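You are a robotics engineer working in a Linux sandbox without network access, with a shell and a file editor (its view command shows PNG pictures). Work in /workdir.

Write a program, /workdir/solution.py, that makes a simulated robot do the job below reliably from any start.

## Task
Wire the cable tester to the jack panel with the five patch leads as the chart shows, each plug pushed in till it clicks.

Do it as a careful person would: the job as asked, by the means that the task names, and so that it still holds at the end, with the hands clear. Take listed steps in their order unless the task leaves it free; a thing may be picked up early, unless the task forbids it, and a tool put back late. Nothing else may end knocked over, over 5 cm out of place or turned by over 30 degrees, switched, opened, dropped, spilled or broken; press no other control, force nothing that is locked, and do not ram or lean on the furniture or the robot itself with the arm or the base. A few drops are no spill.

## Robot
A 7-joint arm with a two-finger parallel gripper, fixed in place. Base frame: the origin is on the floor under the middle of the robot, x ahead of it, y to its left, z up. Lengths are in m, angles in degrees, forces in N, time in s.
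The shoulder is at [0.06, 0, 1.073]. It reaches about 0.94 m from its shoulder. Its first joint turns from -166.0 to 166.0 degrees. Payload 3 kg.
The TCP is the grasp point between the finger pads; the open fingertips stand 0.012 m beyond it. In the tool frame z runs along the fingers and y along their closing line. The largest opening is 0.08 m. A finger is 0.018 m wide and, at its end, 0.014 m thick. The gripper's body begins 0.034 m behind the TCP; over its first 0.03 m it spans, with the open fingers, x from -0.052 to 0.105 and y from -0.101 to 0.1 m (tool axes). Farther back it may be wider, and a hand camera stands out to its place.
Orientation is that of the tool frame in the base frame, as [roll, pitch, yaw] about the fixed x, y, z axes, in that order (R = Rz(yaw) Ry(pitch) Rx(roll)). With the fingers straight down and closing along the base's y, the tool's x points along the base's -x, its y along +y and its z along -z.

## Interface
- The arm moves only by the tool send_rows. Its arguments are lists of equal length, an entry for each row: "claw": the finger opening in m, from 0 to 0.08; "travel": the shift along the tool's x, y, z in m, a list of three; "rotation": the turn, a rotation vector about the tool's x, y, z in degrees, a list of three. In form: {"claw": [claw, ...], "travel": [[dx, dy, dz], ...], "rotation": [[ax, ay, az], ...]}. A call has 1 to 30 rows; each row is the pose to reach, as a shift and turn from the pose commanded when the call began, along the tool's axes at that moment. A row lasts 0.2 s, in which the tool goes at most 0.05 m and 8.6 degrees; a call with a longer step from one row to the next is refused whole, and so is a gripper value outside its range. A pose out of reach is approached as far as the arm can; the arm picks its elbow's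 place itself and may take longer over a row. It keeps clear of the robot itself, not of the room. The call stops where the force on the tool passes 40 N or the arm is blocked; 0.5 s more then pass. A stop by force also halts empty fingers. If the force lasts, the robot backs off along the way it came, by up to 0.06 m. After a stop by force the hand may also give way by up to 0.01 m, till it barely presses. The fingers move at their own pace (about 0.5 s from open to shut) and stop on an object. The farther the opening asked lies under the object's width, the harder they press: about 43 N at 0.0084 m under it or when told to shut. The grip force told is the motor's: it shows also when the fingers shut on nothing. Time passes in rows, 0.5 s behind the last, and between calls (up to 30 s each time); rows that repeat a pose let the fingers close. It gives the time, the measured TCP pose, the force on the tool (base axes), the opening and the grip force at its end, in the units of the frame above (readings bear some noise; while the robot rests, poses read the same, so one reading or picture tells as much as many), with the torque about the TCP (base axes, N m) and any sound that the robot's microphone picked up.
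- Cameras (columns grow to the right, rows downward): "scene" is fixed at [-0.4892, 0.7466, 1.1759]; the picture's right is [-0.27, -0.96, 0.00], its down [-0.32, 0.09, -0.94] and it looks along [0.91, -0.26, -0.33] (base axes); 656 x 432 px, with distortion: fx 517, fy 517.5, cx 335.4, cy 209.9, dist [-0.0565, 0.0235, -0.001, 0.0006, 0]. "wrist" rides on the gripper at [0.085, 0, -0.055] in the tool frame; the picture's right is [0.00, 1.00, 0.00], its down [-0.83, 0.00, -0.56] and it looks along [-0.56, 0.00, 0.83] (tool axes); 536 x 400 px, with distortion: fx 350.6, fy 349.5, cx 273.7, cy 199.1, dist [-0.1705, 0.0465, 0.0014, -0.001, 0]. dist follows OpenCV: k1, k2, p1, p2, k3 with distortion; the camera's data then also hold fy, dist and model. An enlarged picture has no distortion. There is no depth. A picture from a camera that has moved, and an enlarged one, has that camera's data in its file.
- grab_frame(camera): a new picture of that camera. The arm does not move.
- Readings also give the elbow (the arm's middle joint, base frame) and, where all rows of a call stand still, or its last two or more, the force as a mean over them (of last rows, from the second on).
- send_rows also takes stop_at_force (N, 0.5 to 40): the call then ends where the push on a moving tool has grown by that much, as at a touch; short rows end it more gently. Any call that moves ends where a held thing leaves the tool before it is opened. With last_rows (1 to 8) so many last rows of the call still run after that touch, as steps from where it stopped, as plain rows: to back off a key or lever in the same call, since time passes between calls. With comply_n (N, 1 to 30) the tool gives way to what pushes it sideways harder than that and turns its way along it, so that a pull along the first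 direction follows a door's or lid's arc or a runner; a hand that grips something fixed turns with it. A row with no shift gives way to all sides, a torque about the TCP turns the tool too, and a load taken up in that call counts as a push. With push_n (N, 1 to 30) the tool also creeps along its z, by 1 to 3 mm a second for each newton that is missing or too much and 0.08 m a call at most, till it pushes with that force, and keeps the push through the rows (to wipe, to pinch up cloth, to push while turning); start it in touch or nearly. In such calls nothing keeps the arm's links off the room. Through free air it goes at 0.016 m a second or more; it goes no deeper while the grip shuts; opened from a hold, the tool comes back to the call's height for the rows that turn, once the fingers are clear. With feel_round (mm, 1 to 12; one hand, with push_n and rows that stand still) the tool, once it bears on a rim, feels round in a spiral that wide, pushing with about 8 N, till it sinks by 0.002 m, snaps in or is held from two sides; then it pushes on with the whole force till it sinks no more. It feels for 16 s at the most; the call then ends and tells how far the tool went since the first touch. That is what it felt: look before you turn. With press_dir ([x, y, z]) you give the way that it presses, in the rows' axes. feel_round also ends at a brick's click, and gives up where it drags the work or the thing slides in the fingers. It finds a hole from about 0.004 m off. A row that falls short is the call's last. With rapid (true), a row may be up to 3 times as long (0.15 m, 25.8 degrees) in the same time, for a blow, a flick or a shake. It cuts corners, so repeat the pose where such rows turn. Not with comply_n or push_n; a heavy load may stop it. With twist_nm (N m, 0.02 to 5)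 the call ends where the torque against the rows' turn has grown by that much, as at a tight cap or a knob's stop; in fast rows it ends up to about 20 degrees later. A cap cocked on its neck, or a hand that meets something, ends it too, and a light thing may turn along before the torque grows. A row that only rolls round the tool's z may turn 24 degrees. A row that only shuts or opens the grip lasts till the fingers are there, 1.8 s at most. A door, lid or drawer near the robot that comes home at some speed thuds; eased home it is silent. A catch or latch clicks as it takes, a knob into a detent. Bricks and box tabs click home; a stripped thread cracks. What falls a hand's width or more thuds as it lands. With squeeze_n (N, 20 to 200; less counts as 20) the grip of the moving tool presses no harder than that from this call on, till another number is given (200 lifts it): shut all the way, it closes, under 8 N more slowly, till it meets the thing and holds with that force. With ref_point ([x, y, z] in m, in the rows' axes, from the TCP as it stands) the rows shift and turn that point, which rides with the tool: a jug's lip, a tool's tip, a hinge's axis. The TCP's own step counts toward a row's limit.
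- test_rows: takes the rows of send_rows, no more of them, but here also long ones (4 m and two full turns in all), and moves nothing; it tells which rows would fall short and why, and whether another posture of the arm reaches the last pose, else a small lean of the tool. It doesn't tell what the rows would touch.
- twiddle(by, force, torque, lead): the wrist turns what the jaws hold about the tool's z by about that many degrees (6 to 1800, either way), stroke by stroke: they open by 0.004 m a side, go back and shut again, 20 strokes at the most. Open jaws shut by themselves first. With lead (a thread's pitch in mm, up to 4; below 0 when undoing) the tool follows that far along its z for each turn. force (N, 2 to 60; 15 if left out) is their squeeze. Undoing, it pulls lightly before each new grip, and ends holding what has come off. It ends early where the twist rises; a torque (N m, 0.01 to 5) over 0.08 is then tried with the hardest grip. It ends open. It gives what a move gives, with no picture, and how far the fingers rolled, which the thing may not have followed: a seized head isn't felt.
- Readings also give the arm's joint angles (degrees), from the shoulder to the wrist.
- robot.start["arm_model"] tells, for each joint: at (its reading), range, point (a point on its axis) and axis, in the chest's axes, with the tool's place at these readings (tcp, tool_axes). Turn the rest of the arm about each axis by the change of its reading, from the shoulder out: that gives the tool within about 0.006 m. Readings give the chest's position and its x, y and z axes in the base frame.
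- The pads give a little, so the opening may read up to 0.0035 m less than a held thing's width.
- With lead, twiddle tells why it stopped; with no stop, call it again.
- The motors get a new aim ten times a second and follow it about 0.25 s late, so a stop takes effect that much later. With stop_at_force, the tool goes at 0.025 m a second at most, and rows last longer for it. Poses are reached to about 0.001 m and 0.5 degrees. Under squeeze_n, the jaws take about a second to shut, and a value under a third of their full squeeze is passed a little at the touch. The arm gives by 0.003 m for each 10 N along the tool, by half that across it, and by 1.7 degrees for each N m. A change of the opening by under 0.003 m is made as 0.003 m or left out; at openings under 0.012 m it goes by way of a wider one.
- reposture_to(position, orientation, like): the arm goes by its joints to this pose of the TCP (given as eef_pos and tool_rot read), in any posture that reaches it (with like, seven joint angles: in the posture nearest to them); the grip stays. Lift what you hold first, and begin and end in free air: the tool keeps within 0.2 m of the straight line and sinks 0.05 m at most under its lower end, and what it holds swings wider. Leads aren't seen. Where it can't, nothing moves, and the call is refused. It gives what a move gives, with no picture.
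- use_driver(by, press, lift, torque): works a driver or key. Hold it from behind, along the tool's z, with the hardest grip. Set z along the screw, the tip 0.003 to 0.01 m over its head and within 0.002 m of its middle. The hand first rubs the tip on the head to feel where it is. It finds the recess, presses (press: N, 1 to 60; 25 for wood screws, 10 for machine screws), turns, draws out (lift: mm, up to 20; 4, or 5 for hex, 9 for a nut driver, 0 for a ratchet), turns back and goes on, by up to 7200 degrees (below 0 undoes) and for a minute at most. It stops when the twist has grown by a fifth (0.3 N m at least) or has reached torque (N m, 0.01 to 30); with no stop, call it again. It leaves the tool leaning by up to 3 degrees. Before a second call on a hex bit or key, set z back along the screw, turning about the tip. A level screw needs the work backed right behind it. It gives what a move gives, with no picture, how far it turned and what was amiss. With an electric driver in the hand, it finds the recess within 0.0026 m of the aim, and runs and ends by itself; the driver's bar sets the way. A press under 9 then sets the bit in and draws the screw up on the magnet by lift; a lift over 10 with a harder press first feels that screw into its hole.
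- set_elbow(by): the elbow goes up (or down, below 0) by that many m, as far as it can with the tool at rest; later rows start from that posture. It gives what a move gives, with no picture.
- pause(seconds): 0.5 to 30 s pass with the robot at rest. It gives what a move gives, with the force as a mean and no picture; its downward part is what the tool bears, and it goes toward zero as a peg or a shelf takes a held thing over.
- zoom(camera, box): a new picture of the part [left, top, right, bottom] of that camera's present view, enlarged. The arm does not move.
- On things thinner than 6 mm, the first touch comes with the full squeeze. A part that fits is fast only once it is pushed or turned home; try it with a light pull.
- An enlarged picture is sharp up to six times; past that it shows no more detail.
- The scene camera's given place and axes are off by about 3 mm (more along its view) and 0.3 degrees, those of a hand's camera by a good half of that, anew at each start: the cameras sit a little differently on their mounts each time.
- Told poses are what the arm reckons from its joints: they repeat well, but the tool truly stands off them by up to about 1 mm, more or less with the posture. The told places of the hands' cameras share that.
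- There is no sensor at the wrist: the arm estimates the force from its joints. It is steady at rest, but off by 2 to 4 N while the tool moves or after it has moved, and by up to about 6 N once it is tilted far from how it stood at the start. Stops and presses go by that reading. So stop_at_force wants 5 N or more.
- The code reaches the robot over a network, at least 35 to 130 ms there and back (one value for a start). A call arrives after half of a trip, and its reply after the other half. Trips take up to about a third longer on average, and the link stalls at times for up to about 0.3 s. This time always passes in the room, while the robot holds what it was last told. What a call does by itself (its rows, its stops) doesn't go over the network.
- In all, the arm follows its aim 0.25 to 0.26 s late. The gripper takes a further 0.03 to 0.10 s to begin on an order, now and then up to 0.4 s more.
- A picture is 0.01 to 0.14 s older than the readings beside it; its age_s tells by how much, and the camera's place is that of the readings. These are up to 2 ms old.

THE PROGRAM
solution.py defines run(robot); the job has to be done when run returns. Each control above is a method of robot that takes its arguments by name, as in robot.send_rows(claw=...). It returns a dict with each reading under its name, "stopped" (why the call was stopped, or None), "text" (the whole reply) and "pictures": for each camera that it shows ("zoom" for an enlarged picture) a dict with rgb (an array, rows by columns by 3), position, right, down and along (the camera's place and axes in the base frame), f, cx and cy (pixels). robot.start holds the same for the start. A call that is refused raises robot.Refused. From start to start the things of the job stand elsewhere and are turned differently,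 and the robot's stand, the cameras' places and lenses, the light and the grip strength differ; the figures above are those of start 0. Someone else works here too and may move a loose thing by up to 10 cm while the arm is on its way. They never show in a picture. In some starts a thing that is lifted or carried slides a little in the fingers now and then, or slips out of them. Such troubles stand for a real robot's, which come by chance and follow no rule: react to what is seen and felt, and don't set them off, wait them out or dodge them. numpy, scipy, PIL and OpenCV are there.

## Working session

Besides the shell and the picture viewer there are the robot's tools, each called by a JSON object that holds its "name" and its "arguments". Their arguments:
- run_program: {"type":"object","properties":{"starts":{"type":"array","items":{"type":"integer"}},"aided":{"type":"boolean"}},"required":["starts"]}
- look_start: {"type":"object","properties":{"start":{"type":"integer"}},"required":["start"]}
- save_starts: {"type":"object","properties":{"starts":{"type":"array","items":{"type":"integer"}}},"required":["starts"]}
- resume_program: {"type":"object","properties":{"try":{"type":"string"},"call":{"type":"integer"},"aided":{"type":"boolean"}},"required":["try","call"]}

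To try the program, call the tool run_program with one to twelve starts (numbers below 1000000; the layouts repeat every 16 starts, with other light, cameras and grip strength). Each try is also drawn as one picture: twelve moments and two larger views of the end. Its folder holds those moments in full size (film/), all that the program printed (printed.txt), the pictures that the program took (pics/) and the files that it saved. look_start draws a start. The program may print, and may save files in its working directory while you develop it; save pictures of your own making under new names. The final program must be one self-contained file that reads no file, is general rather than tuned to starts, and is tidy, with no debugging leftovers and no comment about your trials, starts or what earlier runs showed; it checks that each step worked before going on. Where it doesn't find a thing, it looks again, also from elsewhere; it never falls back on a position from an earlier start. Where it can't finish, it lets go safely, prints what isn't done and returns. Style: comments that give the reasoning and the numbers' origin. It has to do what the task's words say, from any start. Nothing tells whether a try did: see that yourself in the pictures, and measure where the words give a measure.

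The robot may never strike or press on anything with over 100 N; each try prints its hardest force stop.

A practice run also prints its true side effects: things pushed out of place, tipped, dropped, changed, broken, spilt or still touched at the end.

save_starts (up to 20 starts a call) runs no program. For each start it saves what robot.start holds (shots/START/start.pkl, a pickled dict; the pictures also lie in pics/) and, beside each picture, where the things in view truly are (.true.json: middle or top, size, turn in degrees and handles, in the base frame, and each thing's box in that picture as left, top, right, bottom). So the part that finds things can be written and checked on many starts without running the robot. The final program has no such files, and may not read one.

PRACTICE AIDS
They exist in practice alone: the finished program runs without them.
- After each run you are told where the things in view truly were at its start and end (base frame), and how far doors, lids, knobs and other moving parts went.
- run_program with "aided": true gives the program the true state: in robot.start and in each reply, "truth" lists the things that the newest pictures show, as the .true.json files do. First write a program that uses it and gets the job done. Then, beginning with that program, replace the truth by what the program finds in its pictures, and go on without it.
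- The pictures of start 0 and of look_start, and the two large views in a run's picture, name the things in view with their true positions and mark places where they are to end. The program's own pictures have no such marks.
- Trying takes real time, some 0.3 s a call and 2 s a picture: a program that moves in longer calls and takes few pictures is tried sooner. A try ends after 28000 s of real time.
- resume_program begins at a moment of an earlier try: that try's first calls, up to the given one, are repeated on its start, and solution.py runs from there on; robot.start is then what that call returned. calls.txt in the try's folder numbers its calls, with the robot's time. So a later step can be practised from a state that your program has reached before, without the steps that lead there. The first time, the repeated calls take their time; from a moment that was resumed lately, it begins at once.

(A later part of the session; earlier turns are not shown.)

```bash
cd /workdir && cat dev/p3_boxes.py dev/p5_see.py
```

```text
# ---------------------------------------------------- tester and jack panel

BENCH_Z = 0.74       # the bench's height; the touch at each grip makes up for a misfit
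JACK_HEIGHT = 0.044  # of the jacks' middles over the bench
JACK_PITCH = 0.036


class Box:
    """The tester or the panel. Its origin is amid the row of jacks, on the
    front of their bezels; x goes into the box and y to the left. The sizes
    were measured in rectified pictures."""

    def __init__(self, name, jacks, half_width, depth, top):
        self.name, self.half_width, self.depth, self.top = name, half_width, depth, top
        self.offsets = (np.arange(jacks)[::-1] - (jacks - 1) / 2) * JACK_PITCH
        self.origin, self.heading = None, None
        edges = []
        for y in self.offsets:
            # A bezel is a bright ring, 21.1 x 19.7 mm outside and 15.9 x 14.6 inside.
            for a, b, bright in ((0.01055, 0.00985, -1), (0.00793, 0.00728, 1)):
                for k in (-1, 1):
                    edges += [((0, y + k * a, -0.8 * b), (0, y + k * a, 0.8 * b), (0, k * bright, 0)),
                              ((0, y - 0.8 * a, k * b), (0, y + 0.8 * a, k * b), (0, 0, k * bright))]
        self.bezels = Outline(edges, 0.003)

    @property
    def axes(self):
        return turned(self.heading)

    def point(self, x=0.0, y=0.0, z=0.0):
        return self.origin + self.axes @ (x, y, z)

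    def local(self, points):
        return (points - self.origin) @ self.axes

    def jack(self, index):
        return self.point(y=self.offsets[index])

    def blocks(self):
        """The case and the strip by which it is screwed down, as (origin, axes, low, high)."""
        w, d = self.half_width + 0.002, self.depth
        return [(self.origin, self.axes, np.array(low), np.array(high)) for low, high in (
            ((0.0, -w, -JACK_HEIGHT), (d, w, self.top)),
            ((d / 2 - 0.016, -w - 0.018, -JACK_HEIGHT), (d / 2 + 0.016, w + 0.018, -0.04)))]

    def search(self, view, offsets, turns, width):
        """Go to the best of these shifts (own axes) and turns; gives its score."""
        origins = self.origin + offsets @ self.axes.T
        scores = np.array([edge_scores(view, self.bezels, origins, turned(self.heading + t), width)
                           for t in turns])
        t, k = np.unravel_index(scores.argmax(), scores.shape)
        self.origin, self.heading = origins[k], self.heading + turns[t]
        return scores.max()

    def fit(self, view):
        """Settle on the bezels in a picture; gives the share met of each jack's edges."""
        self.search(view, grid(span(0.004, 0.001), span(0.003, 0.001), span(0.003, 0.001)),
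                    span(2, 1), 1.0)
        found, met = fit_outline(view, self.bezels, lambda q: (q[:3], turned(q[3])),
                                 np.r_[self.origin, self.heading], [0.003] * 3 + [2.0], (2, 1.5, 1.5))
        self.origin, self.heading = found[:3], found[3]
        return met.reshape(len(self.offsets), -1).mean(1)


def orange_in(view):
    hue, saturation, value = cv2.split(cv2.cvtColor(view.colour / 255, cv2.COLOR_RGB2HSV))
    return (hue > 10) & (hue < 37) & (saturation > 0.6) & (value > 0.2)


def tester_glimpse(view):
    """The middle of the largest orange thing on the bench within reach, or None."""
    mask = cv2.morphologyEx(orange_in(view).astype(np.uint8), cv2.MORPH_OPEN, np.ones((5, 5)))
    count, _, stats, middles = cv2.connectedComponentsWithStats(mask)
    for k in 1 + np.argsort(-stats[1:, cv2.CC_STAT_AREA]):
        if stats[k, cv2.CC_STAT_AREA] > 300 and view.ray(middles[k])[2] < 0:
            place = view.at_height(middles[k], BENCH_Z + 0.07)
            if np.hypot(*(place - SHOULDER)[:2]) < 0.95:
                return place
    return None


def place_tester(tester, view, rough):
    """A first pose for the tester, from its orange top and front."""
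    w, d, top = tester.half_width, tester.depth, tester.top
    orange = np.vstack([grid([0.008, d - 0.008], span(w - 0.008, 0.023), [top]),
                        grid([0.0], span(w - 0.008, 0.023), [-0.035])])
    other = np.vstack([grid([d + 0.008], span(w, 0.025), [top]),
                       grid([0.03, 0.06, 0.09], [-w - 0.012, w + 0.012], [top]),
                       grid([0.0], span(w - 0.01, 0.0225), [-0.008, 0.026, -JACK_HEIGHT - 0.01])])
    layer = cv2.GaussianBlur(orange_in(view).astype(np.float32), (0, 0), 2.5)
    facing = heading_of(rough - SHOULDER)
    best = -np.inf
    for heading in facing + span(75, 3):
        axes = turned(heading)
        origins = (rough * (1, 1, 0) + grid(span(0.06, 0.005), span(0.06, 0.005), [0.0])
                   + (BENCH_Z + JACK_HEIGHT) * UP - axes[:, 0] * d / 2)
        shown = lambda points: view.sample(
            layer, view.project(origins[:, None] + points @ axes.T)).mean(1)
        scores = shown(orange) - shown(other)
        if scores.max() > best:
            best, tester.origin, tester.heading = scores.max(), origins[scores.argmax()], heading
    return best


# ---------------------------------------------------- leads in the pictures

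UNSEEN, MAT, OTHER, RED, YELLOW, BLUE, WHITE, GREY = range(8)
NAMES = {RED: "red", YELLOW: "yellow", BLUE: "blue", WHITE: "white", GREY: "grey"}
# In the green channel a grey plug is 1.35 to 1.55 times as bright as the mat
# round it, whatever the light, and a white one about twice.
WHITE_OVER_MAT = 1.65


def classify(colour):
    """A label for each pixel, and its brightness against the mat nearby."""
    hue, saturation, value = cv2.split(cv2.cvtColor(colour / 255, cv2.COLOR_RGB2HSV))
    labels = np.full(hue.shape, OTHER, np.uint8)
    lit = value > 0.08
    labels[lit & (hue > 120) & (hue < 188) & (saturation > 0.36)] = MAT
    labels[lit & (np.abs(wrap(hue)) < 16) & (saturation > 0.4)] = RED
    labels[lit & (hue > 33) & (hue < 75) & (saturation > 0.42)] = YELLOW
    labels[lit & (hue > 197) & (hue < 245) & (saturation > 0.42)] = BLUE
    mat = cv2.erode((labels == MAT).astype(np.float32), np.ones((3, 3)))
    # The floor is green too, but far darker than the mat.
    green = colour[..., 1]
    mat *= green > 0.6 * np.percentile(green[mat > 0], 75) if mat.any() else 0
    nearby = lambda layer: cv2.blur(cv2.blur(layer, (41, 41)), (41, 41)) + 1e-6
    ratio = green * nearby(mat) / nearby(mat * green + 1e-3)
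    ratio[green > 245] = 2.0  # only white outshines the camera's range
    pale = (labels == OTHER) & (saturation <= 0.4) & (ratio > 0.7)
    labels[pale] = np.where(cv2.dilate(ratio, np.ones((3, 3))) > WHITE_OVER_MAT, WHITE, GREY)[pale]
    return labels, ratio


def alike(labels, colour):
    """Where labels have this colour. White and grey count as one, as single
    pixels do not tell them apart."""
    return labels >= WHITE if colour >= WHITE else labels == colour


def cover(layer, pixels, value):
    """Paint the convex hull of the pixels."""
    hull = cv2.convexHull(np.round(16 * np.clip(pixels, -2000, 2000)).astype(np.int32))
    cv2.fillConvexPoly(layer, hull, value, shift=4)


def tube(x, radius):
    turns = np.linspace(0, 2 * np.pi, 8, endpoint=False)
    return np.c_[np.full(8, x), radius * np.cos(turns), radius * np.sin(turns)]


# The convex parts of a plug: body (its edges are rounded), boot, the first of the cord.
PLASTIC = [grid([-0.0127, 0.0127], [-0.0067, 0.0067], [-0.006, 0.006]),
           np.vstack([tube(-0.013, 0.005), tube(BOOT_END, 0.003)]),
           np.vstack([tube(BOOT_END, 0.002), tube(BOOT_END - 0.006, 0.002)])]
NOSE = grid([0.013, NOSE_END - 0.001], [-0.0058, 0.0058], [-0.004, 0.004])
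CELL = 0.00075  # m to a cell of the patches in which plugs are matched
STENCIL = 48    # cells from a stencil's middle to its rim
LEAST_SCORE = 0.6  # a clear plug gives 0.8 to 0.9, a shapeless blot about 0.5


def stencil(heading, slope, pale):
    """Weights for a plug's colour and for the mat; a perfect silhouette sums to 1.

    The silhouette is cast, along a line of sight with this slope, on the level
    of the plug's axis. The nose is a mirror: it may look like a pale plug, but
    never like the mat.
    """
    def cast(*parts):
        layer = np.zeros((2 * STENCIL + 1,) * 2, np.uint8)
        for part in parts:
            points = part @ turned(heading).T
            cover(layer, (points[:, :2] - slope * points[:, 2:]) / CELL + STENCIL, 1)
        return layer

    # The nose hides those parts of the body that are lower than its own top.
    nose_top = NOSE[:, 2].max()
    plastic = cast(*PLASTIC) & ~cast(NOSE) | cast(np.maximum(PLASTIC[0], (-1, -1, nose_top)))
    whole = cast(*PLASTIC, NOSE)
    cord = cast(np.vstack([tube(BOOT_END, 0.002), tube(BOOT_END - 0.012, 0.0035)]))
    round_it = cv2.dilate(whole, cv2.getStructuringElement(cv2.MORPH_ELLIPSE, (11, 11)))
    round_it[((whole if pale else plastic) | cord) > 0] = 0
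    nose = cast(NOSE[NOSE[:, 2] == nose_top]) & ~plastic
    return np.float32(np.dstack([plastic / plastic.sum() - round_it / round_it.sum(),
                                 -1.0 * pale * nose / plastic.sum()]))


class Sight:
    """A picture of the bench with a label for each pixel. `hulls` are the sets
    of points whose insides hide the bench: the boxes and the fingers."""

    def __init__(self, view, hulls):
        self.view = view
        self.all_labels, self.ratio = classify(view.colour)
        self.labels = self.all_labels.copy()
        self.mat_level = np.percentile(view.colour[..., 1] * (self.labels == MAT), 80)
        for points in hulls:
            cover(self.labels, view.project(points), UNSEEN)

    def labels_at(self, points, off_the_bench=False):
        pixels = self.view.project(points)
        column, row = np.moveaxis(np.clip(pixels + 0.5, 0, self.view.size - 1).astype(int), -1, 0)
        labels = self.all_labels if off_the_bench else self.labels
        return np.where(self.view.shows(pixels, 0), labels[row, column], UNSEEN)

    def slope_to(self, point):
        ray = point - self.view.origin
        return ray[:2] / ray[2]

    def layer(self, colour):
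        return np.float32(alike(self.labels, colour))

    def match(self, colour, near, headings, reach):
        """The plug that fits best within `reach` of a point."""
        cells = int(reach / CELL) + STENCIL
        patch = near + grid(*[np.arange(-cells, cells + 1) * CELL] * 2, [0.0])[:, (1, 0, 2)]
        layers = np.dstack([self.layer(colour), self.layer(MAT)])
        shown = self.view.sample(layers, self.view.project(patch)).reshape(2 * cells + 1, -1, 2)
        scores = np.array([cv2.matchTemplate(shown, stencil(h, self.slope_to(near), colour >= WHITE),
                                             cv2.TM_CCORR) for h in headings])
        k, row, column = np.unravel_index(scores.argmax(), scores.shape)
        shift = (np.array([column, row]) - cells + STENCIL) * CELL
        return Plug(colour, near + np.r_[shift, 0.0], headings[k], scores.max())

    def thick_spots(self, colour):
        """Places on the bench where the colour is far thicker than a cord."""
        view, spots = self.view, []
        thick = cv2.distanceTransform(np.uint8(self.layer(colour)), cv2.DIST_L2, 5)
        peaks = np.argwhere((thick > 2) & (thick == cv2.dilate(thick, np.ones((5, 5)))))
        for row, column in sorted(peaks, key=lambda p: -thick[tuple(p)]):
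            place = view.at_height((column, row), BENCH_Z + BODY[2])
            radius = thick[row, column] * (place - view.origin) @ view.axes[2] / view.focal[0]
            if 0.0045 < radius < 0.016 and all(np.linalg.norm(place - s) > 0.012 for s in spots):
                spots.append(place)
        return spots

    def cord_behind(self, plug):
        """How much of the first 2 cm of cord shows behind a plug, from 0 to 1."""
        fan = grid(np.arange(-0.03, -0.051, -0.004), span(0.4, 0.025), [0.0])
        fan[:, 1] *= fan[:, 0] + 0.015
        shown = self.view.sample(self.layer(plug.colour),
                                 self.view.project(plug.middle + fan @ plug.axes.T))
        return shown.reshape(6, -1).max(1).mean()

    def plug_near(self, colour, place):
        """The plug at a thick spot, or None."""
        rough = self.match(colour, place, np.arange(0, 360, 15.0), 0.016)
        if rough.score < LEAST_SCORE - 0.1:
            return None
        # A pale plug's nose looks much like its boot; the cord tells them apart.
        plug = max((self.match(colour, rough.middle, rough.heading + turn + span(12, 2), 0.005)
                    for turn in (0, 180)), key=lambda p: p.score + 0.2 * self.cord_behind(p))
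        # Half a plug may fit the wrong way round, so all of it has to show.
        ends = plug.middle + grid([-0.032, 0.0, 0.032], [-0.005, 0.005], [0.0]) @ plug.axes.T
        if plug.score < LEAST_SCORE or (self.labels_at(ends) == UNSEEN).any():
            return None
        top = plug.middle + grid(span(0.008, 0.002), span(0.003, 0.0015), [0.005]) @ plug.axes.T
        plug.shine = float(np.median(self.view.sample(self.ratio, self.view.project(top))))
        if colour >= WHITE:
            plug.colour = WHITE if plug.shine > WHITE_OVER_MAT else GREY
        return plug

    def plugs(self, wanted):
        """The plugs in this picture at places for which `wanted` holds."""
        found = [self.plug_near(colour, place) for colour in (RED, YELLOW, BLUE, WHITE)
                 for place in self.thick_spots(colour) if wanted(place)]
        return [plug for plug in found if plug]


class Plan:
    """The bench from above, in the tester's axes, out of several sights."""

    STEP = 0.002

    def __init__(self, tester, sights):
        self.tester = tester
        xs, ys = np.arange(-0.3, 0.3, self.STEP), np.arange(-0.85, 0.65, self.STEP)
        self.corner = np.array([xs[0], ys[0]])
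        points = tester.origin + grid(xs, ys, [0.003 - JACK_HEIGHT]) @ tester.axes.T
        labels, best = np.zeros(len(points), np.uint8), np.full(len(points), np.inf)
        for sight in sights:
            shown = sight.labels_at(points)
            away = np.linalg.norm(points - sight.view.origin, axis=1)
            take = (shown != UNSEEN) & (away < best)
            labels[take], best[take] = shown[take], away[take]
        self.labels = labels.reshape(len(xs), len(ys))

        def mat_between(values, strip, low, high):
            # The mat ends at the rim: 1 cm, so more than a cord, with hardly any of it.
            share = (strip == MAT).sum(1) / np.maximum((strip != UNSEEN).sum(1), 1)
            rim = values[ndimage.binary_opening(share < 0.2, np.ones(5))]
            return (rim[rim < low].max(initial=values[0]), rim[rim > high].min(initial=values[-1]))

        self.front = mat_between(xs, self.labels[:, np.abs(ys + 0.12) < 0.4], -0.08, 0.0)[0]
        self.ends = mat_between(ys, self.labels[(xs > self.front) & (xs < 0.1)].T, -0.42, 0.16)
        # The rim is as pale as a lead, and a few cells by themselves are a speck.
        leads = (self.labels >= RED) & ((self.labels < WHITE) | (
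            self.inside(points).reshape(self.labels.shape) > 0.008))
        parts, _ = ndimage.label(leads, np.ones((3, 3)))
        self.leads = self.labels * (leads & (np.bincount(parts.ravel())[parts] > 12))

    def inside(self, points):
        """How far points lie inside the mat's front and ends."""
        x, y, _ = np.moveaxis(self.tester.local(points), -1, 0)
        return np.minimum(x - self.front, np.minimum(y - self.ends[0], self.ends[1] - y))

    def at(self, layer, points):
        cells = np.round((self.tester.local(points)[..., :2] - self.corner) / self.STEP).astype(int)
        return layer[tuple(np.moveaxis(np.clip(cells, 0, np.array(layer.shape) - 1), -1, 0))]

    def room(self, own):
        """For each cell, how far it is to a lead other than the one of this colour."""
        others = (self.leads > 0) & ~ndimage.binary_dilation(self.leads == own, iterations=2)
        return ndimage.distance_transform_edt(~others) * self.STEP


def distinct(plugs):
    """The best of each plug's sightings, best first."""
    kept = []
    for plug in sorted(plugs, key=lambda p: -p.score):
        if all(np.linalg.norm(plug.middle - k.middle) > 0.012 for k in kept):
            kept.append(plug)
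    return kept
```

```bash
cd /workdir && cat dev/e20.py dev/dbg.py dev/common.py dev/brief.py dev/show.py; cat mk.sh; grep -n "rolled\|release\|close" runs/023_start3/log.txt | cut -c1-220 | head -70; ls runs/023_start3
```

```text
def run(robot):
    j=Job(robot);j.get_bearings();arm,B=j.arm,j.bench
    while not B.seated:
        j.survey();j.begin_lead()
    (c,box),side=next(iter(B.seated.items()))
    for over,rel,h in ((90,20,.02),(90,45,.05),(-90,-20,.02),(-90,-45,.05),(60,60,.07),(90,35,.037),(-90,-35,.037),(-45,-45,.05),(0,0,.018)):
        try:
            j.survey();p=B.loose(c)[0]
            if not j.take_for_wiring(p): continue
            y=B.jack_y(c,box)+side*0.24
            hi=B.holding(-0.1,y,0.14,20*side)
            j.carry(arm.pose.at_height(BENCH_Z+.12),hi)
            j.carry(Pose(hi.position,hi.heading,hi.tilt,over));_log(' rolled',over,round(arm.pose.roll),_J(arm),arm.width)
            low=Pose(hi.position,hi.heading,hi.tilt,rel)
            j.carry(low);arm.move(low.at_height(BENCH_Z+h+.012));arm.move(low.at_height(BENCH_Z+h+.004),step=.003,stop_at_force=7)
            _log(' release',rel,round(arm.pose.roll),round((arm.pose.position[2]-BENCH_Z)*1000),round(room_for(arm.pose,.03,B.blocks)*1000))
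            j.let_go(.03);arm.move(Pose(arm.pose.position,arm.pose.heading,0,0))
        except Trouble as t:
            print(t);j.clear_hand()


# ================= practice add-on (not part of the final program)
import pickle, time
T0=time.process_time()
DBG=dict(n=0,truth=[],t0=time.time())
def _J(a): return str(np.round(a.reply['joint angles']).astype(int).tolist()).replace(' ','')
def _mm(B,p): return np.round(B.tester.local(np.array(p))*1000).astype(int).tolist()
def _keep(tag,job,v):
    DBG['n']+=1;arm=job.arm;B=job.bench
    pickle.dump(dict(rgb=v.rgb,position=v.origin,right=v.axes[0],down=v.axes[1],along=v.axes[2],f=v.focal[0],fy=v.focal[1],cx=v.centre[0],cy=v.centre[1],dist=v.dist,tcp=arm.pose.position,axes=arm.axes,width=arm.width,truth=DBG['truth'],
        T=B and (B.tester.origin,B.tester.heading),P=B and (B.panel.origin,B.panel.heading),seated=B and {(c,b.name):s for (c,b),s in B.seated.items()}),open(f"{DBG['n']:03d}_{tag}.pkl",'wb'))
def _look(self):
    r=self.robot.grab_frame(camera='wrist');DBG['truth']=r.get('truth',[])
    v=View(r['pictures']['wrist'],self.axes@self.camera_shift);_keep('L',DBG['job'],v);return v
Arm.look=_look
def _true(colour,near):
    ts=[t for t in DBG['truth'] if t['name']==NAMES[colour]+' patch plug']
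    return min(ts,key=lambda t:np.linalg.norm(t['centre']-near),default=None)
def _wrap(cls,name,before=None,after=None):
    f=getattr(cls,name)
    def g(self,*a,**k):
        if before: before(self,*a)
        r=f(self,*a,**k)
        if after: after(self,r,*a)
        return r
    setattr(cls,name,g)
def _log(*a):
    open('log.txt','a').write(f"[{DBG['job'].arm.reply['t']:.0f}s #{DBG['n']} c{DBG['calls']}] "+' '.join(str(x) for x in a)+'\n')
DBG['calls']=0
class _Spy:
    def __init__(s,r): s.r=r
    def __getattr__(s,n):
        v=getattr(s.r,n)
        if n in ('start','Refused'): return v
        def g(**k):
            DBG['calls']+=1
            try: r=v(**k)
            except s.r.Refused as e: _log('REFUSED',n,e);raise
            if 'joint angles' in r: open('joints.txt','a').write(f"{DBG['calls']} {n} {np.round(r['joint angles']).astype(int).tolist()} {r['eef_pos']} {r['wrist_force']}\n")
            if n=='pause' and 'truth' in s.r.start: DBG['calls']+=1;s.r.grab_frame(camera='scene')
            if n=='reposture_to': DBG['rep']=DBG.get('rep',0)+1
            if r.get('stopped') and n!='test_rows':
                key=__import__('re').sub(r'[0-9.]+','#',r['stopped'])
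                DBG.setdefault('why',collections.Counter())[key[:90]]+=1
                if not ('stop_at_force' in k or 'push_n' in k) or 'passed' in key or 'block' in key or DBG['why'][key[:90]]==1: _log('STOPPED',n,[x for x in k if x not in ('claw','travel','rotation')],r['stopped'][:130],r['wrist_force'],r['eef_pos'])
            if 'heard' in r['text'] and 'snap' not in r['text']: _log('HEARD',[l for l in r['text'].split('\n') if 'heard' in l])
            return r
        return g
_init=Job.__init__
def _i(self,robot): DBG['job']=self;_init(self,_Spy(robot))
Job.__init__=_i
def _sv(j,r):
    B=j.bench;_log('survey',len(B.sights),'seated',''.join(NAMES[c][0]+b.name[0].upper()+' ' for c,b in B.seated),'|',' '.join(f"{NAMES[p.colour][0]}{_mm(B,p.middle)[:2]}h{wrap(p.heading-B.tester.heading):.0f}" for p in sorted(B.plugs,key=lambda p:p.colour)).replace(', ',','))
_wrap(Job,'survey',after=_sv)
def _lc(j,r,plug,h):
    t=_true(plug.colour,plug.middle)
    _log(' close',NAMES[plug.colour],'sc',round(r.score,2),'moved',np.round((r.middle-plug.middle)@plug.axes*1000,1)[:2],*(['err',np.round((r.middle-t['centre'])@r.axes*1000+(1,0,0),1),round(wrap(r.heading-t['yaw']-90)),'size',t['size'],'tilt',t['tilt'],t['foot_top_z']] if t else []))
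_wrap(Job,'look_closely',after=_lc)
_wrap(Job,'take',before=lambda j,p:_log(' take',NAMES[p.plug.colour],p.grip.facing,p.grip.lean,'skew',p.skew,'cord'*p.on_cord,'twist',round(p.pose.twist)),after=lambda j,r,p:_log('  w',j.arm.width,'F',j.arm.reply['grasp_force'],'dz',round((j.arm.pose.position[2]-p.pose.position[2])*1000,1),_J(j.arm)))
_wrap(Job,'lay',before=lambda j,l:_log(' lay',l.box.name,l.side,l.chord))
_wrap(Job,'set_down',before=lambda j,p:_log(' set down',_mm(j.bench,p.position)))
_wrap(Job,'unplug',before=lambda j,c,b:_log(' UNPLUG',NAMES[c],b.name))
def _pre(arm,d,f,s):
    j=DBG['job']
    if 'truth' in j.robot.start:
        arm.look();want=arm.pose.position-(turned(heading_of(d),arm.pose.tilt-25)@GRIP_AT)
        t=_true(j.held.plug.colour,want)
        if t: _log('  in hand',np.round((t['centre']-want)@turned(heading_of(d))*1000-(1,0,0),1),'tilt',t['tilt'],'yaw',round(wrap(t['yaw']+90-heading_of(d))),'w',arm.width)
    DBG['p0']=arm.pose.position
def _post(arm,r,d,f,s):
    _log('  push',f,s,r,np.round((arm.pose.position-DBG['p0'])@turned(heading_of(d))*1000,1),_J(arm),'' if r else str(arm.reply['stopped'])[18:70])
_wrap(Arm,'push',_pre,_post)
def _mv(arm,r,*way):
    if not r and not arm.reply['stopped']: _log('  short',np.round((way[-1].position-arm.pose.position)*1000),round(way[-1].heading-arm.pose.heading),_J(arm))
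_wrap(Arm,'move',after=_mv)
_print=print
def print(*a): _log('PRINT',*a);_print(*a)
_run=run
def run(robot):
    try: _run(robot)
    finally: _log('end; real',round(time.time()-DBG['t0']),'cpu',round(time.process_time()-T0),'repostures',DBG.get('rep'),dict(DBG.get('why',{})))
import sys,pickle,glob,time,os;sys.path.insert(0,'/workdir/dev')
from lib import *
np.set_printoptions(linewidth=200,suppress=True,precision=3)
RUNS=sorted(glob.glob('/workdir/runs/009*')+glob.glob('/workdir/runs/01[01]*'),key=lambda r:int(r.split('start')[1])%16)
CH={WHITE:(2,0),YELLOW:(0,1),RED:(1,4),BLUE:(3,5),GREY:(4,2)}
def pose_of(d):
    h,ro,dip=Rotation.from_matrix(d['axes']@np.diag([-1.,1,-1])).as_euler('ZXY',degrees=True);return Pose(d['tcp'],h,-dip,ro)
def boxes(t,p):
    T=Box('tester',5,.101,.1,.062);T.origin,T.heading=t;P=Box('panel',6,.113,.05,.049);P.origin,P.heading=p;return T,P
def first(L):
    r=RUNS[L];a,b=[pickle.load(open(r+f'/{n}.pkl','rb')) for n in ('L3','L4')]
    B=Bench(*boxes((a['origin'],a['heading']),(b['origin'],b['heading'])),CH)
    ds=[pickle.load(open(r+f'/{o}.pkl','rb')) for o in ('O0','O1','O2')]
    B.sights=[B.sight(View(d),pose_of(d),0.08) for d in ds];return B
def load(run,ns):
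    ds=[pickle.load(open(glob.glob(f'/workdir/runs/{run}/{n:03d}_L.pkl')[0],'rb')) for n in ns]
    B=Bench(*boxes(ds[0]['T'],ds[0]['P']),CH)
    B.seated={(c,B.tester if b=='tester' else B.panel):s for (c,b),s in ds[-1]['seated'].items()}
    return B,[B.sight(View(d),pose_of(d),d['width']) for d in ds],ds
PAL=np.array([(0,0,0),(20,90,60),(90,60,90),(255,0,0),(255,255,0),(0,80,255),(255,255,255),(140,140,140)],np.uint8)
# brief.py run/start colour : compact history of one lead
import sys,re
run=sys.argv[1].replace('/','_start');c=sys.argv[2];on=False;out=[];cur=''
for l in open(f'/workdir/runs/{run}/log.txt'):
    n=re.match(r'\[\d+s #(\d+) c(\d+)\]',l);l=l.split('] ',1)[1].strip()
    if l.startswith('survey'):
        if on: out.append(cur)
        on=False;cur=f"c{n[2]} "+''.join(re.findall(r' %s[TP]'%c[0],l.split('|')[0]))+''.join(re.findall(r' %s\[\S+'%c[0],l.split('|')[1]))+' >';continue
    if c in l: on=True
    m=re.match(r'close \w+ sc (\S+).*tilt (\d+) \[(\S+), (\S+)\]',l)
    if m: cur+=f" #{n[1]} t{m[2]} top{float(m[4])*1000-740:.0f}"
    elif l.startswith('take'): cur+=' '+','.join(l.replace('skew','').replace('twist ','tw').split()[2:])
    elif l.startswith('w '): cur+=f" w{float(l.split()[1])*1000:.1f}"
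    elif l.startswith('lay'): cur+=' L'+l[4].upper()+l.split(' ',2)[2].replace('.0 ','/')
    elif l.startswith('push'): cur+=' p'+l.split()[3][0]+l.split('[')[1].split()[0]
    elif l.startswith('in hand'): cur+=' ih'+re.sub(r'\s+',',',l[8:].split(' w ')[0].replace('tilt ','t').replace('yaw ','y'))
    elif l.startswith('PRINT'): cur+=' !'+l.replace(c,'').replace('the ','').replace(' plug','')[23:50]
    elif l.startswith('set down'): cur+=' sd'
    elif l.startswith(('UNPLUG','short','HEARD')): cur+=' '+l[:6]
print('\n'.join(out))
# show.py cols run:n[:c] ...   (c = centre crop x2)
import sys,pickle,glob,cv2,numpy as np
cols=int(sys.argv[1]);ims=[]
for a in sys.argv[2:]:
    run,n,*c=a.split(':');run=run.replace('/','_start')
    im=pickle.load(open(glob.glob(f'/workdir/runs/{run}/{int(n):03d}_L.pkl')[0],'rb'))['rgb'].copy()
    if c: im=cv2.resize(im[100:300,140:408],(536,400),interpolation=cv2.INTER_CUBIC)
    cv2.putText(im,a,(5,20),0,.7,(255,0,255),2);ims.append(im)
while len(ims)%cols: ims.append(ims[0]*0)
cv2.imwrite('/workdir/pics/t.png',np.vstack([np.hstack(ims[i:i+cols]) for i in range(0,len(ims),cols)])[...,::-1])
#!/bin/sh
# ./mk.sh [extra dev files...] : solution.py = p1..p8 + extras
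cd /workdir; cat dev/p[1-9]_*.py > dev/lib.py; cat dev/lib.py > solution.py
for f in "$@"; do cat dev/$f.py >> solution.py; done
python -m py_compile solution.py
2:[42s #11 c25]  close white sc 0.86 moved [1.  1.3] err [-1.4 -1.3  0.5] -1 size [0.014, 0.013, 0.051] tilt 90 [0.74, 0.753]
11:[111s #16 c58]  close white sc 0.89 moved [-0.4 -1.4] err [-2.1  0.2  0.5] 0 size [0.014, 0.013, 0.051] tilt 90 [0.74, 0.753]
14:[128s #16 c67]  rolled 90 90 [58,33,-41,139,77,114,-82] 0.0137
15:[141s #16 c71]  release 20 20 24 9
17:[169s #20 c83]  close white sc 0.88 moved [ 0.5 -1.6] err [-2.6 -0.2  0.5] 0 size [0.014, 0.013, 0.051] tilt 90 [0.74, 0.753]
20:[185s #20 c92]  rolled 90 90 [60,34,-43,139,78,115,-81] 0.0133
21:[191s #20 c95]  release 45 45 54 -3
23:[223s #24 c108]  close white sc 0.88 moved [-0.7 -2.2] err [-2.7 -0.4  0.5] -1 size [0.014, 0.013, 0.051] tilt 90 [0.74, 0.753]
27:[240s #24 c117]  rolled -90 -26 [148,28,-80,150,154,-2,-150] 0.0137
28:[244s #24 c120]  release -20 -20 24 9
33:[282s #28 c134]  close white sc 0.89 moved [ 0.6 -1.6] err [-1.5  0.2  0.5] 0 size [0.014, 0.013, 0.051] tilt 90 [0.74, 0.753]
37:[298s #28 c143]  rolled -90 -46 [131,29,-46,165,68,-33,-51] 0.0137
38:[302s #28 c146]  release -45 -45 55 -3
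41:[332s #32 c159]  close white sc 0.9 moved [ 1.6 -1.3] err [-1.1  0.3  0.5] 0 size [0.014, 0.013, 0.051] tilt 90 [0.74, 0.753]
44:[348s #32 c169]  rolled 60 60 [74,10,-49,150,72,76,-81] 0.0137
45:[351s #32 c172]  release 60 60 74 -4
47:[384s #36 c186]  close white sc 0.88 moved [ 0.5 -1.6] err [-1.8  0.4  0.5] -1 size [0.014, 0.013, 0.051] tilt 90 [0.74, 0.753]
50:[403s #36 c197]  rolled 90 90 [59,34,-42,139,78,115,-81] 0.0137
54:[414s #36 c201]  release 35 67 151 46
59:[450s #40 c216]  close white sc 0.83 moved [ 1.6 -0.5] err [ 0.8 -0.4 -5.5] 11 size [0.014, 0.013, 0.051] tilt 79 [0.738, 0.765]
64:[492s #44 c236]  close white sc 0.83 moved [ 0.5 -0.5] err [ 0.   0.2 -4.5] 10 size [0.014, 0.013, 0.051] tilt 80 [0.738, 0.765]
68:[514s #44 c246]  rolled -45 -35 [146,26,-69,172,40,-23,-30] 0.0137
69:[518s #44 c249]  release -45 -45 54 -3
72:[574s #50 c267]  close white sc 0.64 moved [0. 0.] err [-0.7  2.2 -0.5] 3 size [0.014, 0.013, 0.051] tilt 89 [0.74, 0.755]
75:[591s #50 c276]  rolled 0 0 [43,-6,17,161,93,3,-96] 0.0137
76:[594s #50 c279]  release 0 0 21 26
001_L.pkl
002_L.pkl
003_L.pkl
004_L.pkl
005_L.pkl
006_L.pkl
007_L.pkl
008_L.pkl
009_L.pkl
010_L.pkl
011_L.pkl
012_L.pkl
013_L.pkl
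014_L.pkl
015_L.pkl
016_L.pkl
017_L.pkl
018_L.pkl
019_L.pkl
020_L.pkl
021_L.pkl
022_L.pkl
023_L.pkl
024_L.pkl
025_L.pkl
026_L.pkl
027_L.pkl
028_L.pkl
029_L.pkl
030_L.pkl
031_L.pkl
032_L.pkl
033_L.pkl
034_L.pkl
035_L.pkl
036_L.pkl
037_L.pkl
038_L.pkl
039_L.pkl
040_L.pkl
041_L.pkl
042_L.pkl
043_L.pkl
044_L.pkl
045_L.pkl
046_L.pkl
047_L.pkl
048_L.pkl
049_L.pkl
050_L.pkl
calls.txt
film
film.png
joints.txt
log.txt
pics
printed.txt
solution.py
```

```bash
cd /workdir; for a in "0 yellow" "11 yellow" "11 blue" "12 yellow"; do set -- $a; echo "== $a"; python dev/brief.py 022/$1 $2; done; echo; python dev/brief.py 021/0 yellow
```

```text
== 0 yellow
c21  y[-127,84]h169 y[-136,27]h173 > #10 t90 top13 180,-25,15,tw-18 w13.8 sd
c44  y[-126,81]h-161 y[-139,144]h172 > #14 t90 top19 0,25,0,tw142 !fingers missed .
c66  y[-126,81]h-161 y[-140,143]h174 > #18 t90 top19 0,25,0,tw142 !fingers missed .
c86  y[-126,81]h-163 y[-141,141]h174 > #22 t90 top19 0,25,0,tw142 !fingers missed .
c107  y[-127,80]h-161 y[-142,139]h174 > #26 t97 top18 180,-25,0,tw-6 w13.8 sd
c242  y[-148,196]h-173 y[-117,180]h-155 > #50 t85 top19 0,25,-45,tw104 w12.2 sd
c266  y[-154,147]h-171 y[-140,238]h148 > #54 t99 top25 0,25,0,tw162 !fingers missed .
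c288  y[-154,148]h-173 y[-140,237]h148 > #58 t99 top25 0,25,0,tw162 !fingers missed .
c310  y[-154,146]h-169 y[-141,238]h148 > #62 t99 top25 0,25,0,tw162 !fingers missed .
c332  y[-153,146]h-169 y[-140,236]h148 > #66 t99 top25 0,25,0,tw164 !fingers missed .
c353  y[-153,145]h-167 y[-140,237]h148 > #70 t100 top25 0,25,0,tw164 !fingers missed .
c373  y[-153,147]h-167 y[-140,238]h146 > #74 t85 top22 0,25,0,tw97 !fingers missed .
c391  y[-154,147]h-169 y[-140,236]h143 > #78 t100 top25 0,25,0,tw164 !fingers missed .
c410  y[-154,146]h-169 y[-141,236]h143 > #82 t87 top22 0,25,0,tw96 !fingers missed .
c430  y[-154,147]h-169 y[-140,235]h143 > #86 t100 top25 0,25,0,tw162 !fingers missed .
c449  y[-154,149]h-173 y[-140,235]h141 > #90 t87 top22 0,25,0,tw98 !fingers missed .
c469  y[-154,150]h-172 y[-141,233]h142 > #94 t100 top25 0,25,0,tw160 w13.8 LP-1/0.28 ih[-4.4,0.3,3.6],t100,y2 pF20.4 ih[-5.2,-0.4,2.3],t102,y0 pF21.6 ih[-5.2,-0.6,2.2],t109,y0 pF20.7 ih[-4.5,-0.5,2.6],t97,y0 pT29.8
c527  yP > UNPLUG HEARD  LT-1 0.31 ih[,0.6,-0.6,1.1],t91,y0 pT23.3
c550  yT y[-138,-236]h-83 > #110 t86 top22 0,25,0,tw-75 w12.4 ! is on its side in fingers. short  sd
c574  yT y[-81,80]h-17 > #114 t95 top18 0,25,0,tw-43 w12.2 ! is on its side in fingers. sd
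c601  yT y[-110,101]h9 > #118 t93 top19 0,25,0,tw-22 w12.4 ! is on its side in fingers. sd
c625  yT y[-72,-29]h-62 > UNPLUG HEARD  LP1 0.31 ih[-0.1,-0.2,2.3],t90,y0 pT23.1
c650  yP y[-127,99]h88 > #126 t86 top18 0,25,0,tw57 w13.5 ih[,0.7,-0.2,0.6],t86,y1 pT22.5
== 11 yellow
c222  y[-121,99]h-101 y[-147,116]h-124 > #46 t90 top13 0,25,45,tw-74 w13.7 sd
c254  y[-73,94]h-26 > #54 t87 top19 0,25,0,tw-40 w12.2 LP1 0.28 ! is on its side in fingers. sd
c282  y[-103,38]h17 y[-121,3]h-2 > #58 t86 top17 0,25,0,tw5 w12.2 LP-1/0.28 ! is on its side in fingers. sd
c310  y[-134,-456]h-30 y[-75,-424]h-13 > #62 t90 top13 0,25,0,tw16 w13.9 LT1/0.28 ih[-1.8,0.6,-0.2],t90,y-180 pT24.4
c340  yT y[-65,329]h90 > #67 t90 top16 0,25,0,tw56 w13.7 ih[-2.8,0.4,0.3],t91,y-180 pT24.7
== 11 blue
c366  b[-109,-309]h-169 b[-95,-364]h-165 > #72 t90 top13 180,-25,0,tw43 w13.7 sd
c388  b[-125,-429]h-148 b[-66,-386]h178 > #76 t90 top13 0,25,0,tw-107 w13.7 LT-1/0.28 ih[-1.4,0.6,-0.6],t86,y-1 pT24.8
c421  bT b[-171,-196]h-71 > #81 t83 top19 0,25,0,tw-50 w12.2 ! is on its side in fingers. sd
c445  bT b[-178,-239]h-69 > #85 t89 top17 0,25,0,tw-43 w12.2 ! is on its side in fingers. sd HEARD 
c472  bT b[-38,-209]h-47 > #89 t87 top15 ! cannot be gripped where it
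c485  bT b[-39,-209]h-47 > UNPLUG HEARD  LT1 0.28 ih[0.5,0.4,0.5],t92,y0 pT22.8
c510  bT b[-83,225]h84 > #97 t94 top16 0,25,0,tw58 w13.7 ih[-2.7,0.8,1.1],t94,y0 pT25.9
== 12 yellow
c22  y[-68,37]h178 y[-65,94]h176 > #10 t95 top16 180,-25,0,tw-12 w13.6 sd short  short 
c46  y[-68,39]h-167 y[-136,143]h167 > #14 t94 top22 0,25,0,tw154 !fingers missed .
c219  y[-68,49]h-165 y[-135,146]h165 > #44 t90 top19 0,25,0,tw147 w12.1 LP1/0.28 ! is on its side in fingers. sd
c259  y[-80,-201]h-34 > #52 t87 top15 0,25,0,tw-4 w13.6 LP-1 0.25 ih[,1.1,-0.4,1.1],t87,y-180 pT22.9
c289  yP y[-154,-322]h-28 > #57 t90 top19 0,25,0,tw21 !fingers missed .
c309  yP y[-153,-320]h-23 > #61 t90 top19 0,25,0,tw23 !fingers missed .
c328  yP y[-154,-320]h-23 > #65 t90 top19 0,25,0,tw26 !fingers missed .
c348  yP y[-153,-319]h-19 > #69 t90 top19 0,25,0,tw22 !fingers missed .
c366  yP y[-153,-320]h-23 > UNPLUG HEARD  LT-1 0.28 ih[,0.4,0.3,-0.1],t90,y-180 pT22.5 short 
c392  yT y[-139,-147]h-41 > #77 t70 top30 0,25,0,tw-16 !fingers missed . short 
c413  yT y[-139,-147]h-43 > #81 t69 top31 0,25,0,tw-16 !fingers missed . short 
c433  yT y[-140,-148]h-41 > #85 t69 top31 0,25,0,tw-16 !fingers missed . short 
c453  yT y[-139,-147]h-41 > #89 t69 top32 0,25,0,tw-16 short  !fingers did not get down be short 
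c473  yT y[-140,-147]h-41 > UNPLUG HEARD  LT1 0.28 ih[-0.6,0.3,1.8],t90,y-180 pT23.6
c500  yT y[-153,341]h111 > #97 t90 top17 0,25,0,tw68 w12.4 ! is on its side in fingers. sd
c525  yT y[-157,-183]h-124 > UNPLUG HEARD  LP1 0.28 ih[-0.1,-0.2,1.6],t90,y-180 pT24.8
c550  yP y[-137,-59]h21 > #105 t83 top19 0,25,60,cord,tw92 !fingers did not get down be
c571  yP y[-137,-57]h23 > #109 t83 top19 180,-25,-30,tw182 w12.1 sd
c595  yP y[-139,-1]h30 > #113 t83 top19 0,25,0,tw33 w12.1 ! is on its side in fingers. sd short 
c619  yP y[-85,78]h23 > #117 t85 top19 0,25,0,tw14 w12.4 ! is on its side in fingers. sd short 
c644  yP y[-81,42]h6 > UNPLUG HEARD  LT1 0.28 ih[0.9,0.3,2.1],t90,y-180 pT21.6
c671  yT y[-121,267]h13 > UNPLUG HEARD  LP-1 0.25 ih[-0.9,-0.2,1.2],t90,y-180 pT24.4
c698  yP y[-185,-380]h-88 > #129 t53 top38 0,25,0,tw-36 w14.6 ih[-2.6,-0.3,10.1],t58,y-180 pF20.9 ih[-2.8,0.,10.,],t58,y-180 pF21.4 short  short  !arm fell short of tester. sd short  short  short 
c736  yP y[-75,72]h-6 > #135 t100 top21 0,25,0,tw-12 w12.1 ! is on its side in fingers. sd short  short  short  short 
c762  yP y[-87,17]h-13 > #139 t100 top21 0,25,0,tw-17 w12.1 ! is on its side in fingers. sd
c786  yP y[-80,77]h-4 > #143 t100 top21 0,25,0,tw-11 short  !fingers did not get down be short 
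c806  yP y[-80,77]h-4 > UNPLUG HEARD  LT-1 0.28 ih[,0.8,-0.5,1.2],t90,y179 pT22.3 short 
c832  yT y[-143,-153]h-23 > UNPLUG HEARD  LP-1 0.25 ih[-0.8,0.5,1.7],t89,y-180 pT24.1
c858  yP y[-157,-374]h-26 > #155 t90 top19 0,25,0,tw24 w12.4 ! is on its side in fingers. sd short  short 
c884  yP y[-68,76]h38 > #159 t90 top15 0,25,-15,tw16 w13.9 ih[-1.2,-0.2,0.9],t88,y179 pT25. short 

c203  y[-161,43]h180 y[-95,112]h152 > #41 t90 top18 0,25,0,tw154 w12.4 LP-1/0.22 ih[-1.7,-0.6,0.9],t89,y155 pF13.9 ih[-2.6,-0.9,0.2],t85,y91 pF12.8 ! did not click into panel. sd
c245  y[-149,-318]h-15 y[-175,-266]h-24 > #47 t91 top19 0,25,0,tw0 w13.5 LP1/0.31 ih[-2.3,-0.7,0.4],t90,y180 pT26.
c275  yP y[-164,-4]h34 > #52 t90 top18 0,25,-30,tw-19 w13.5 ih[,3.4,-0.7,2.3],t92,y180 pT21.6
```

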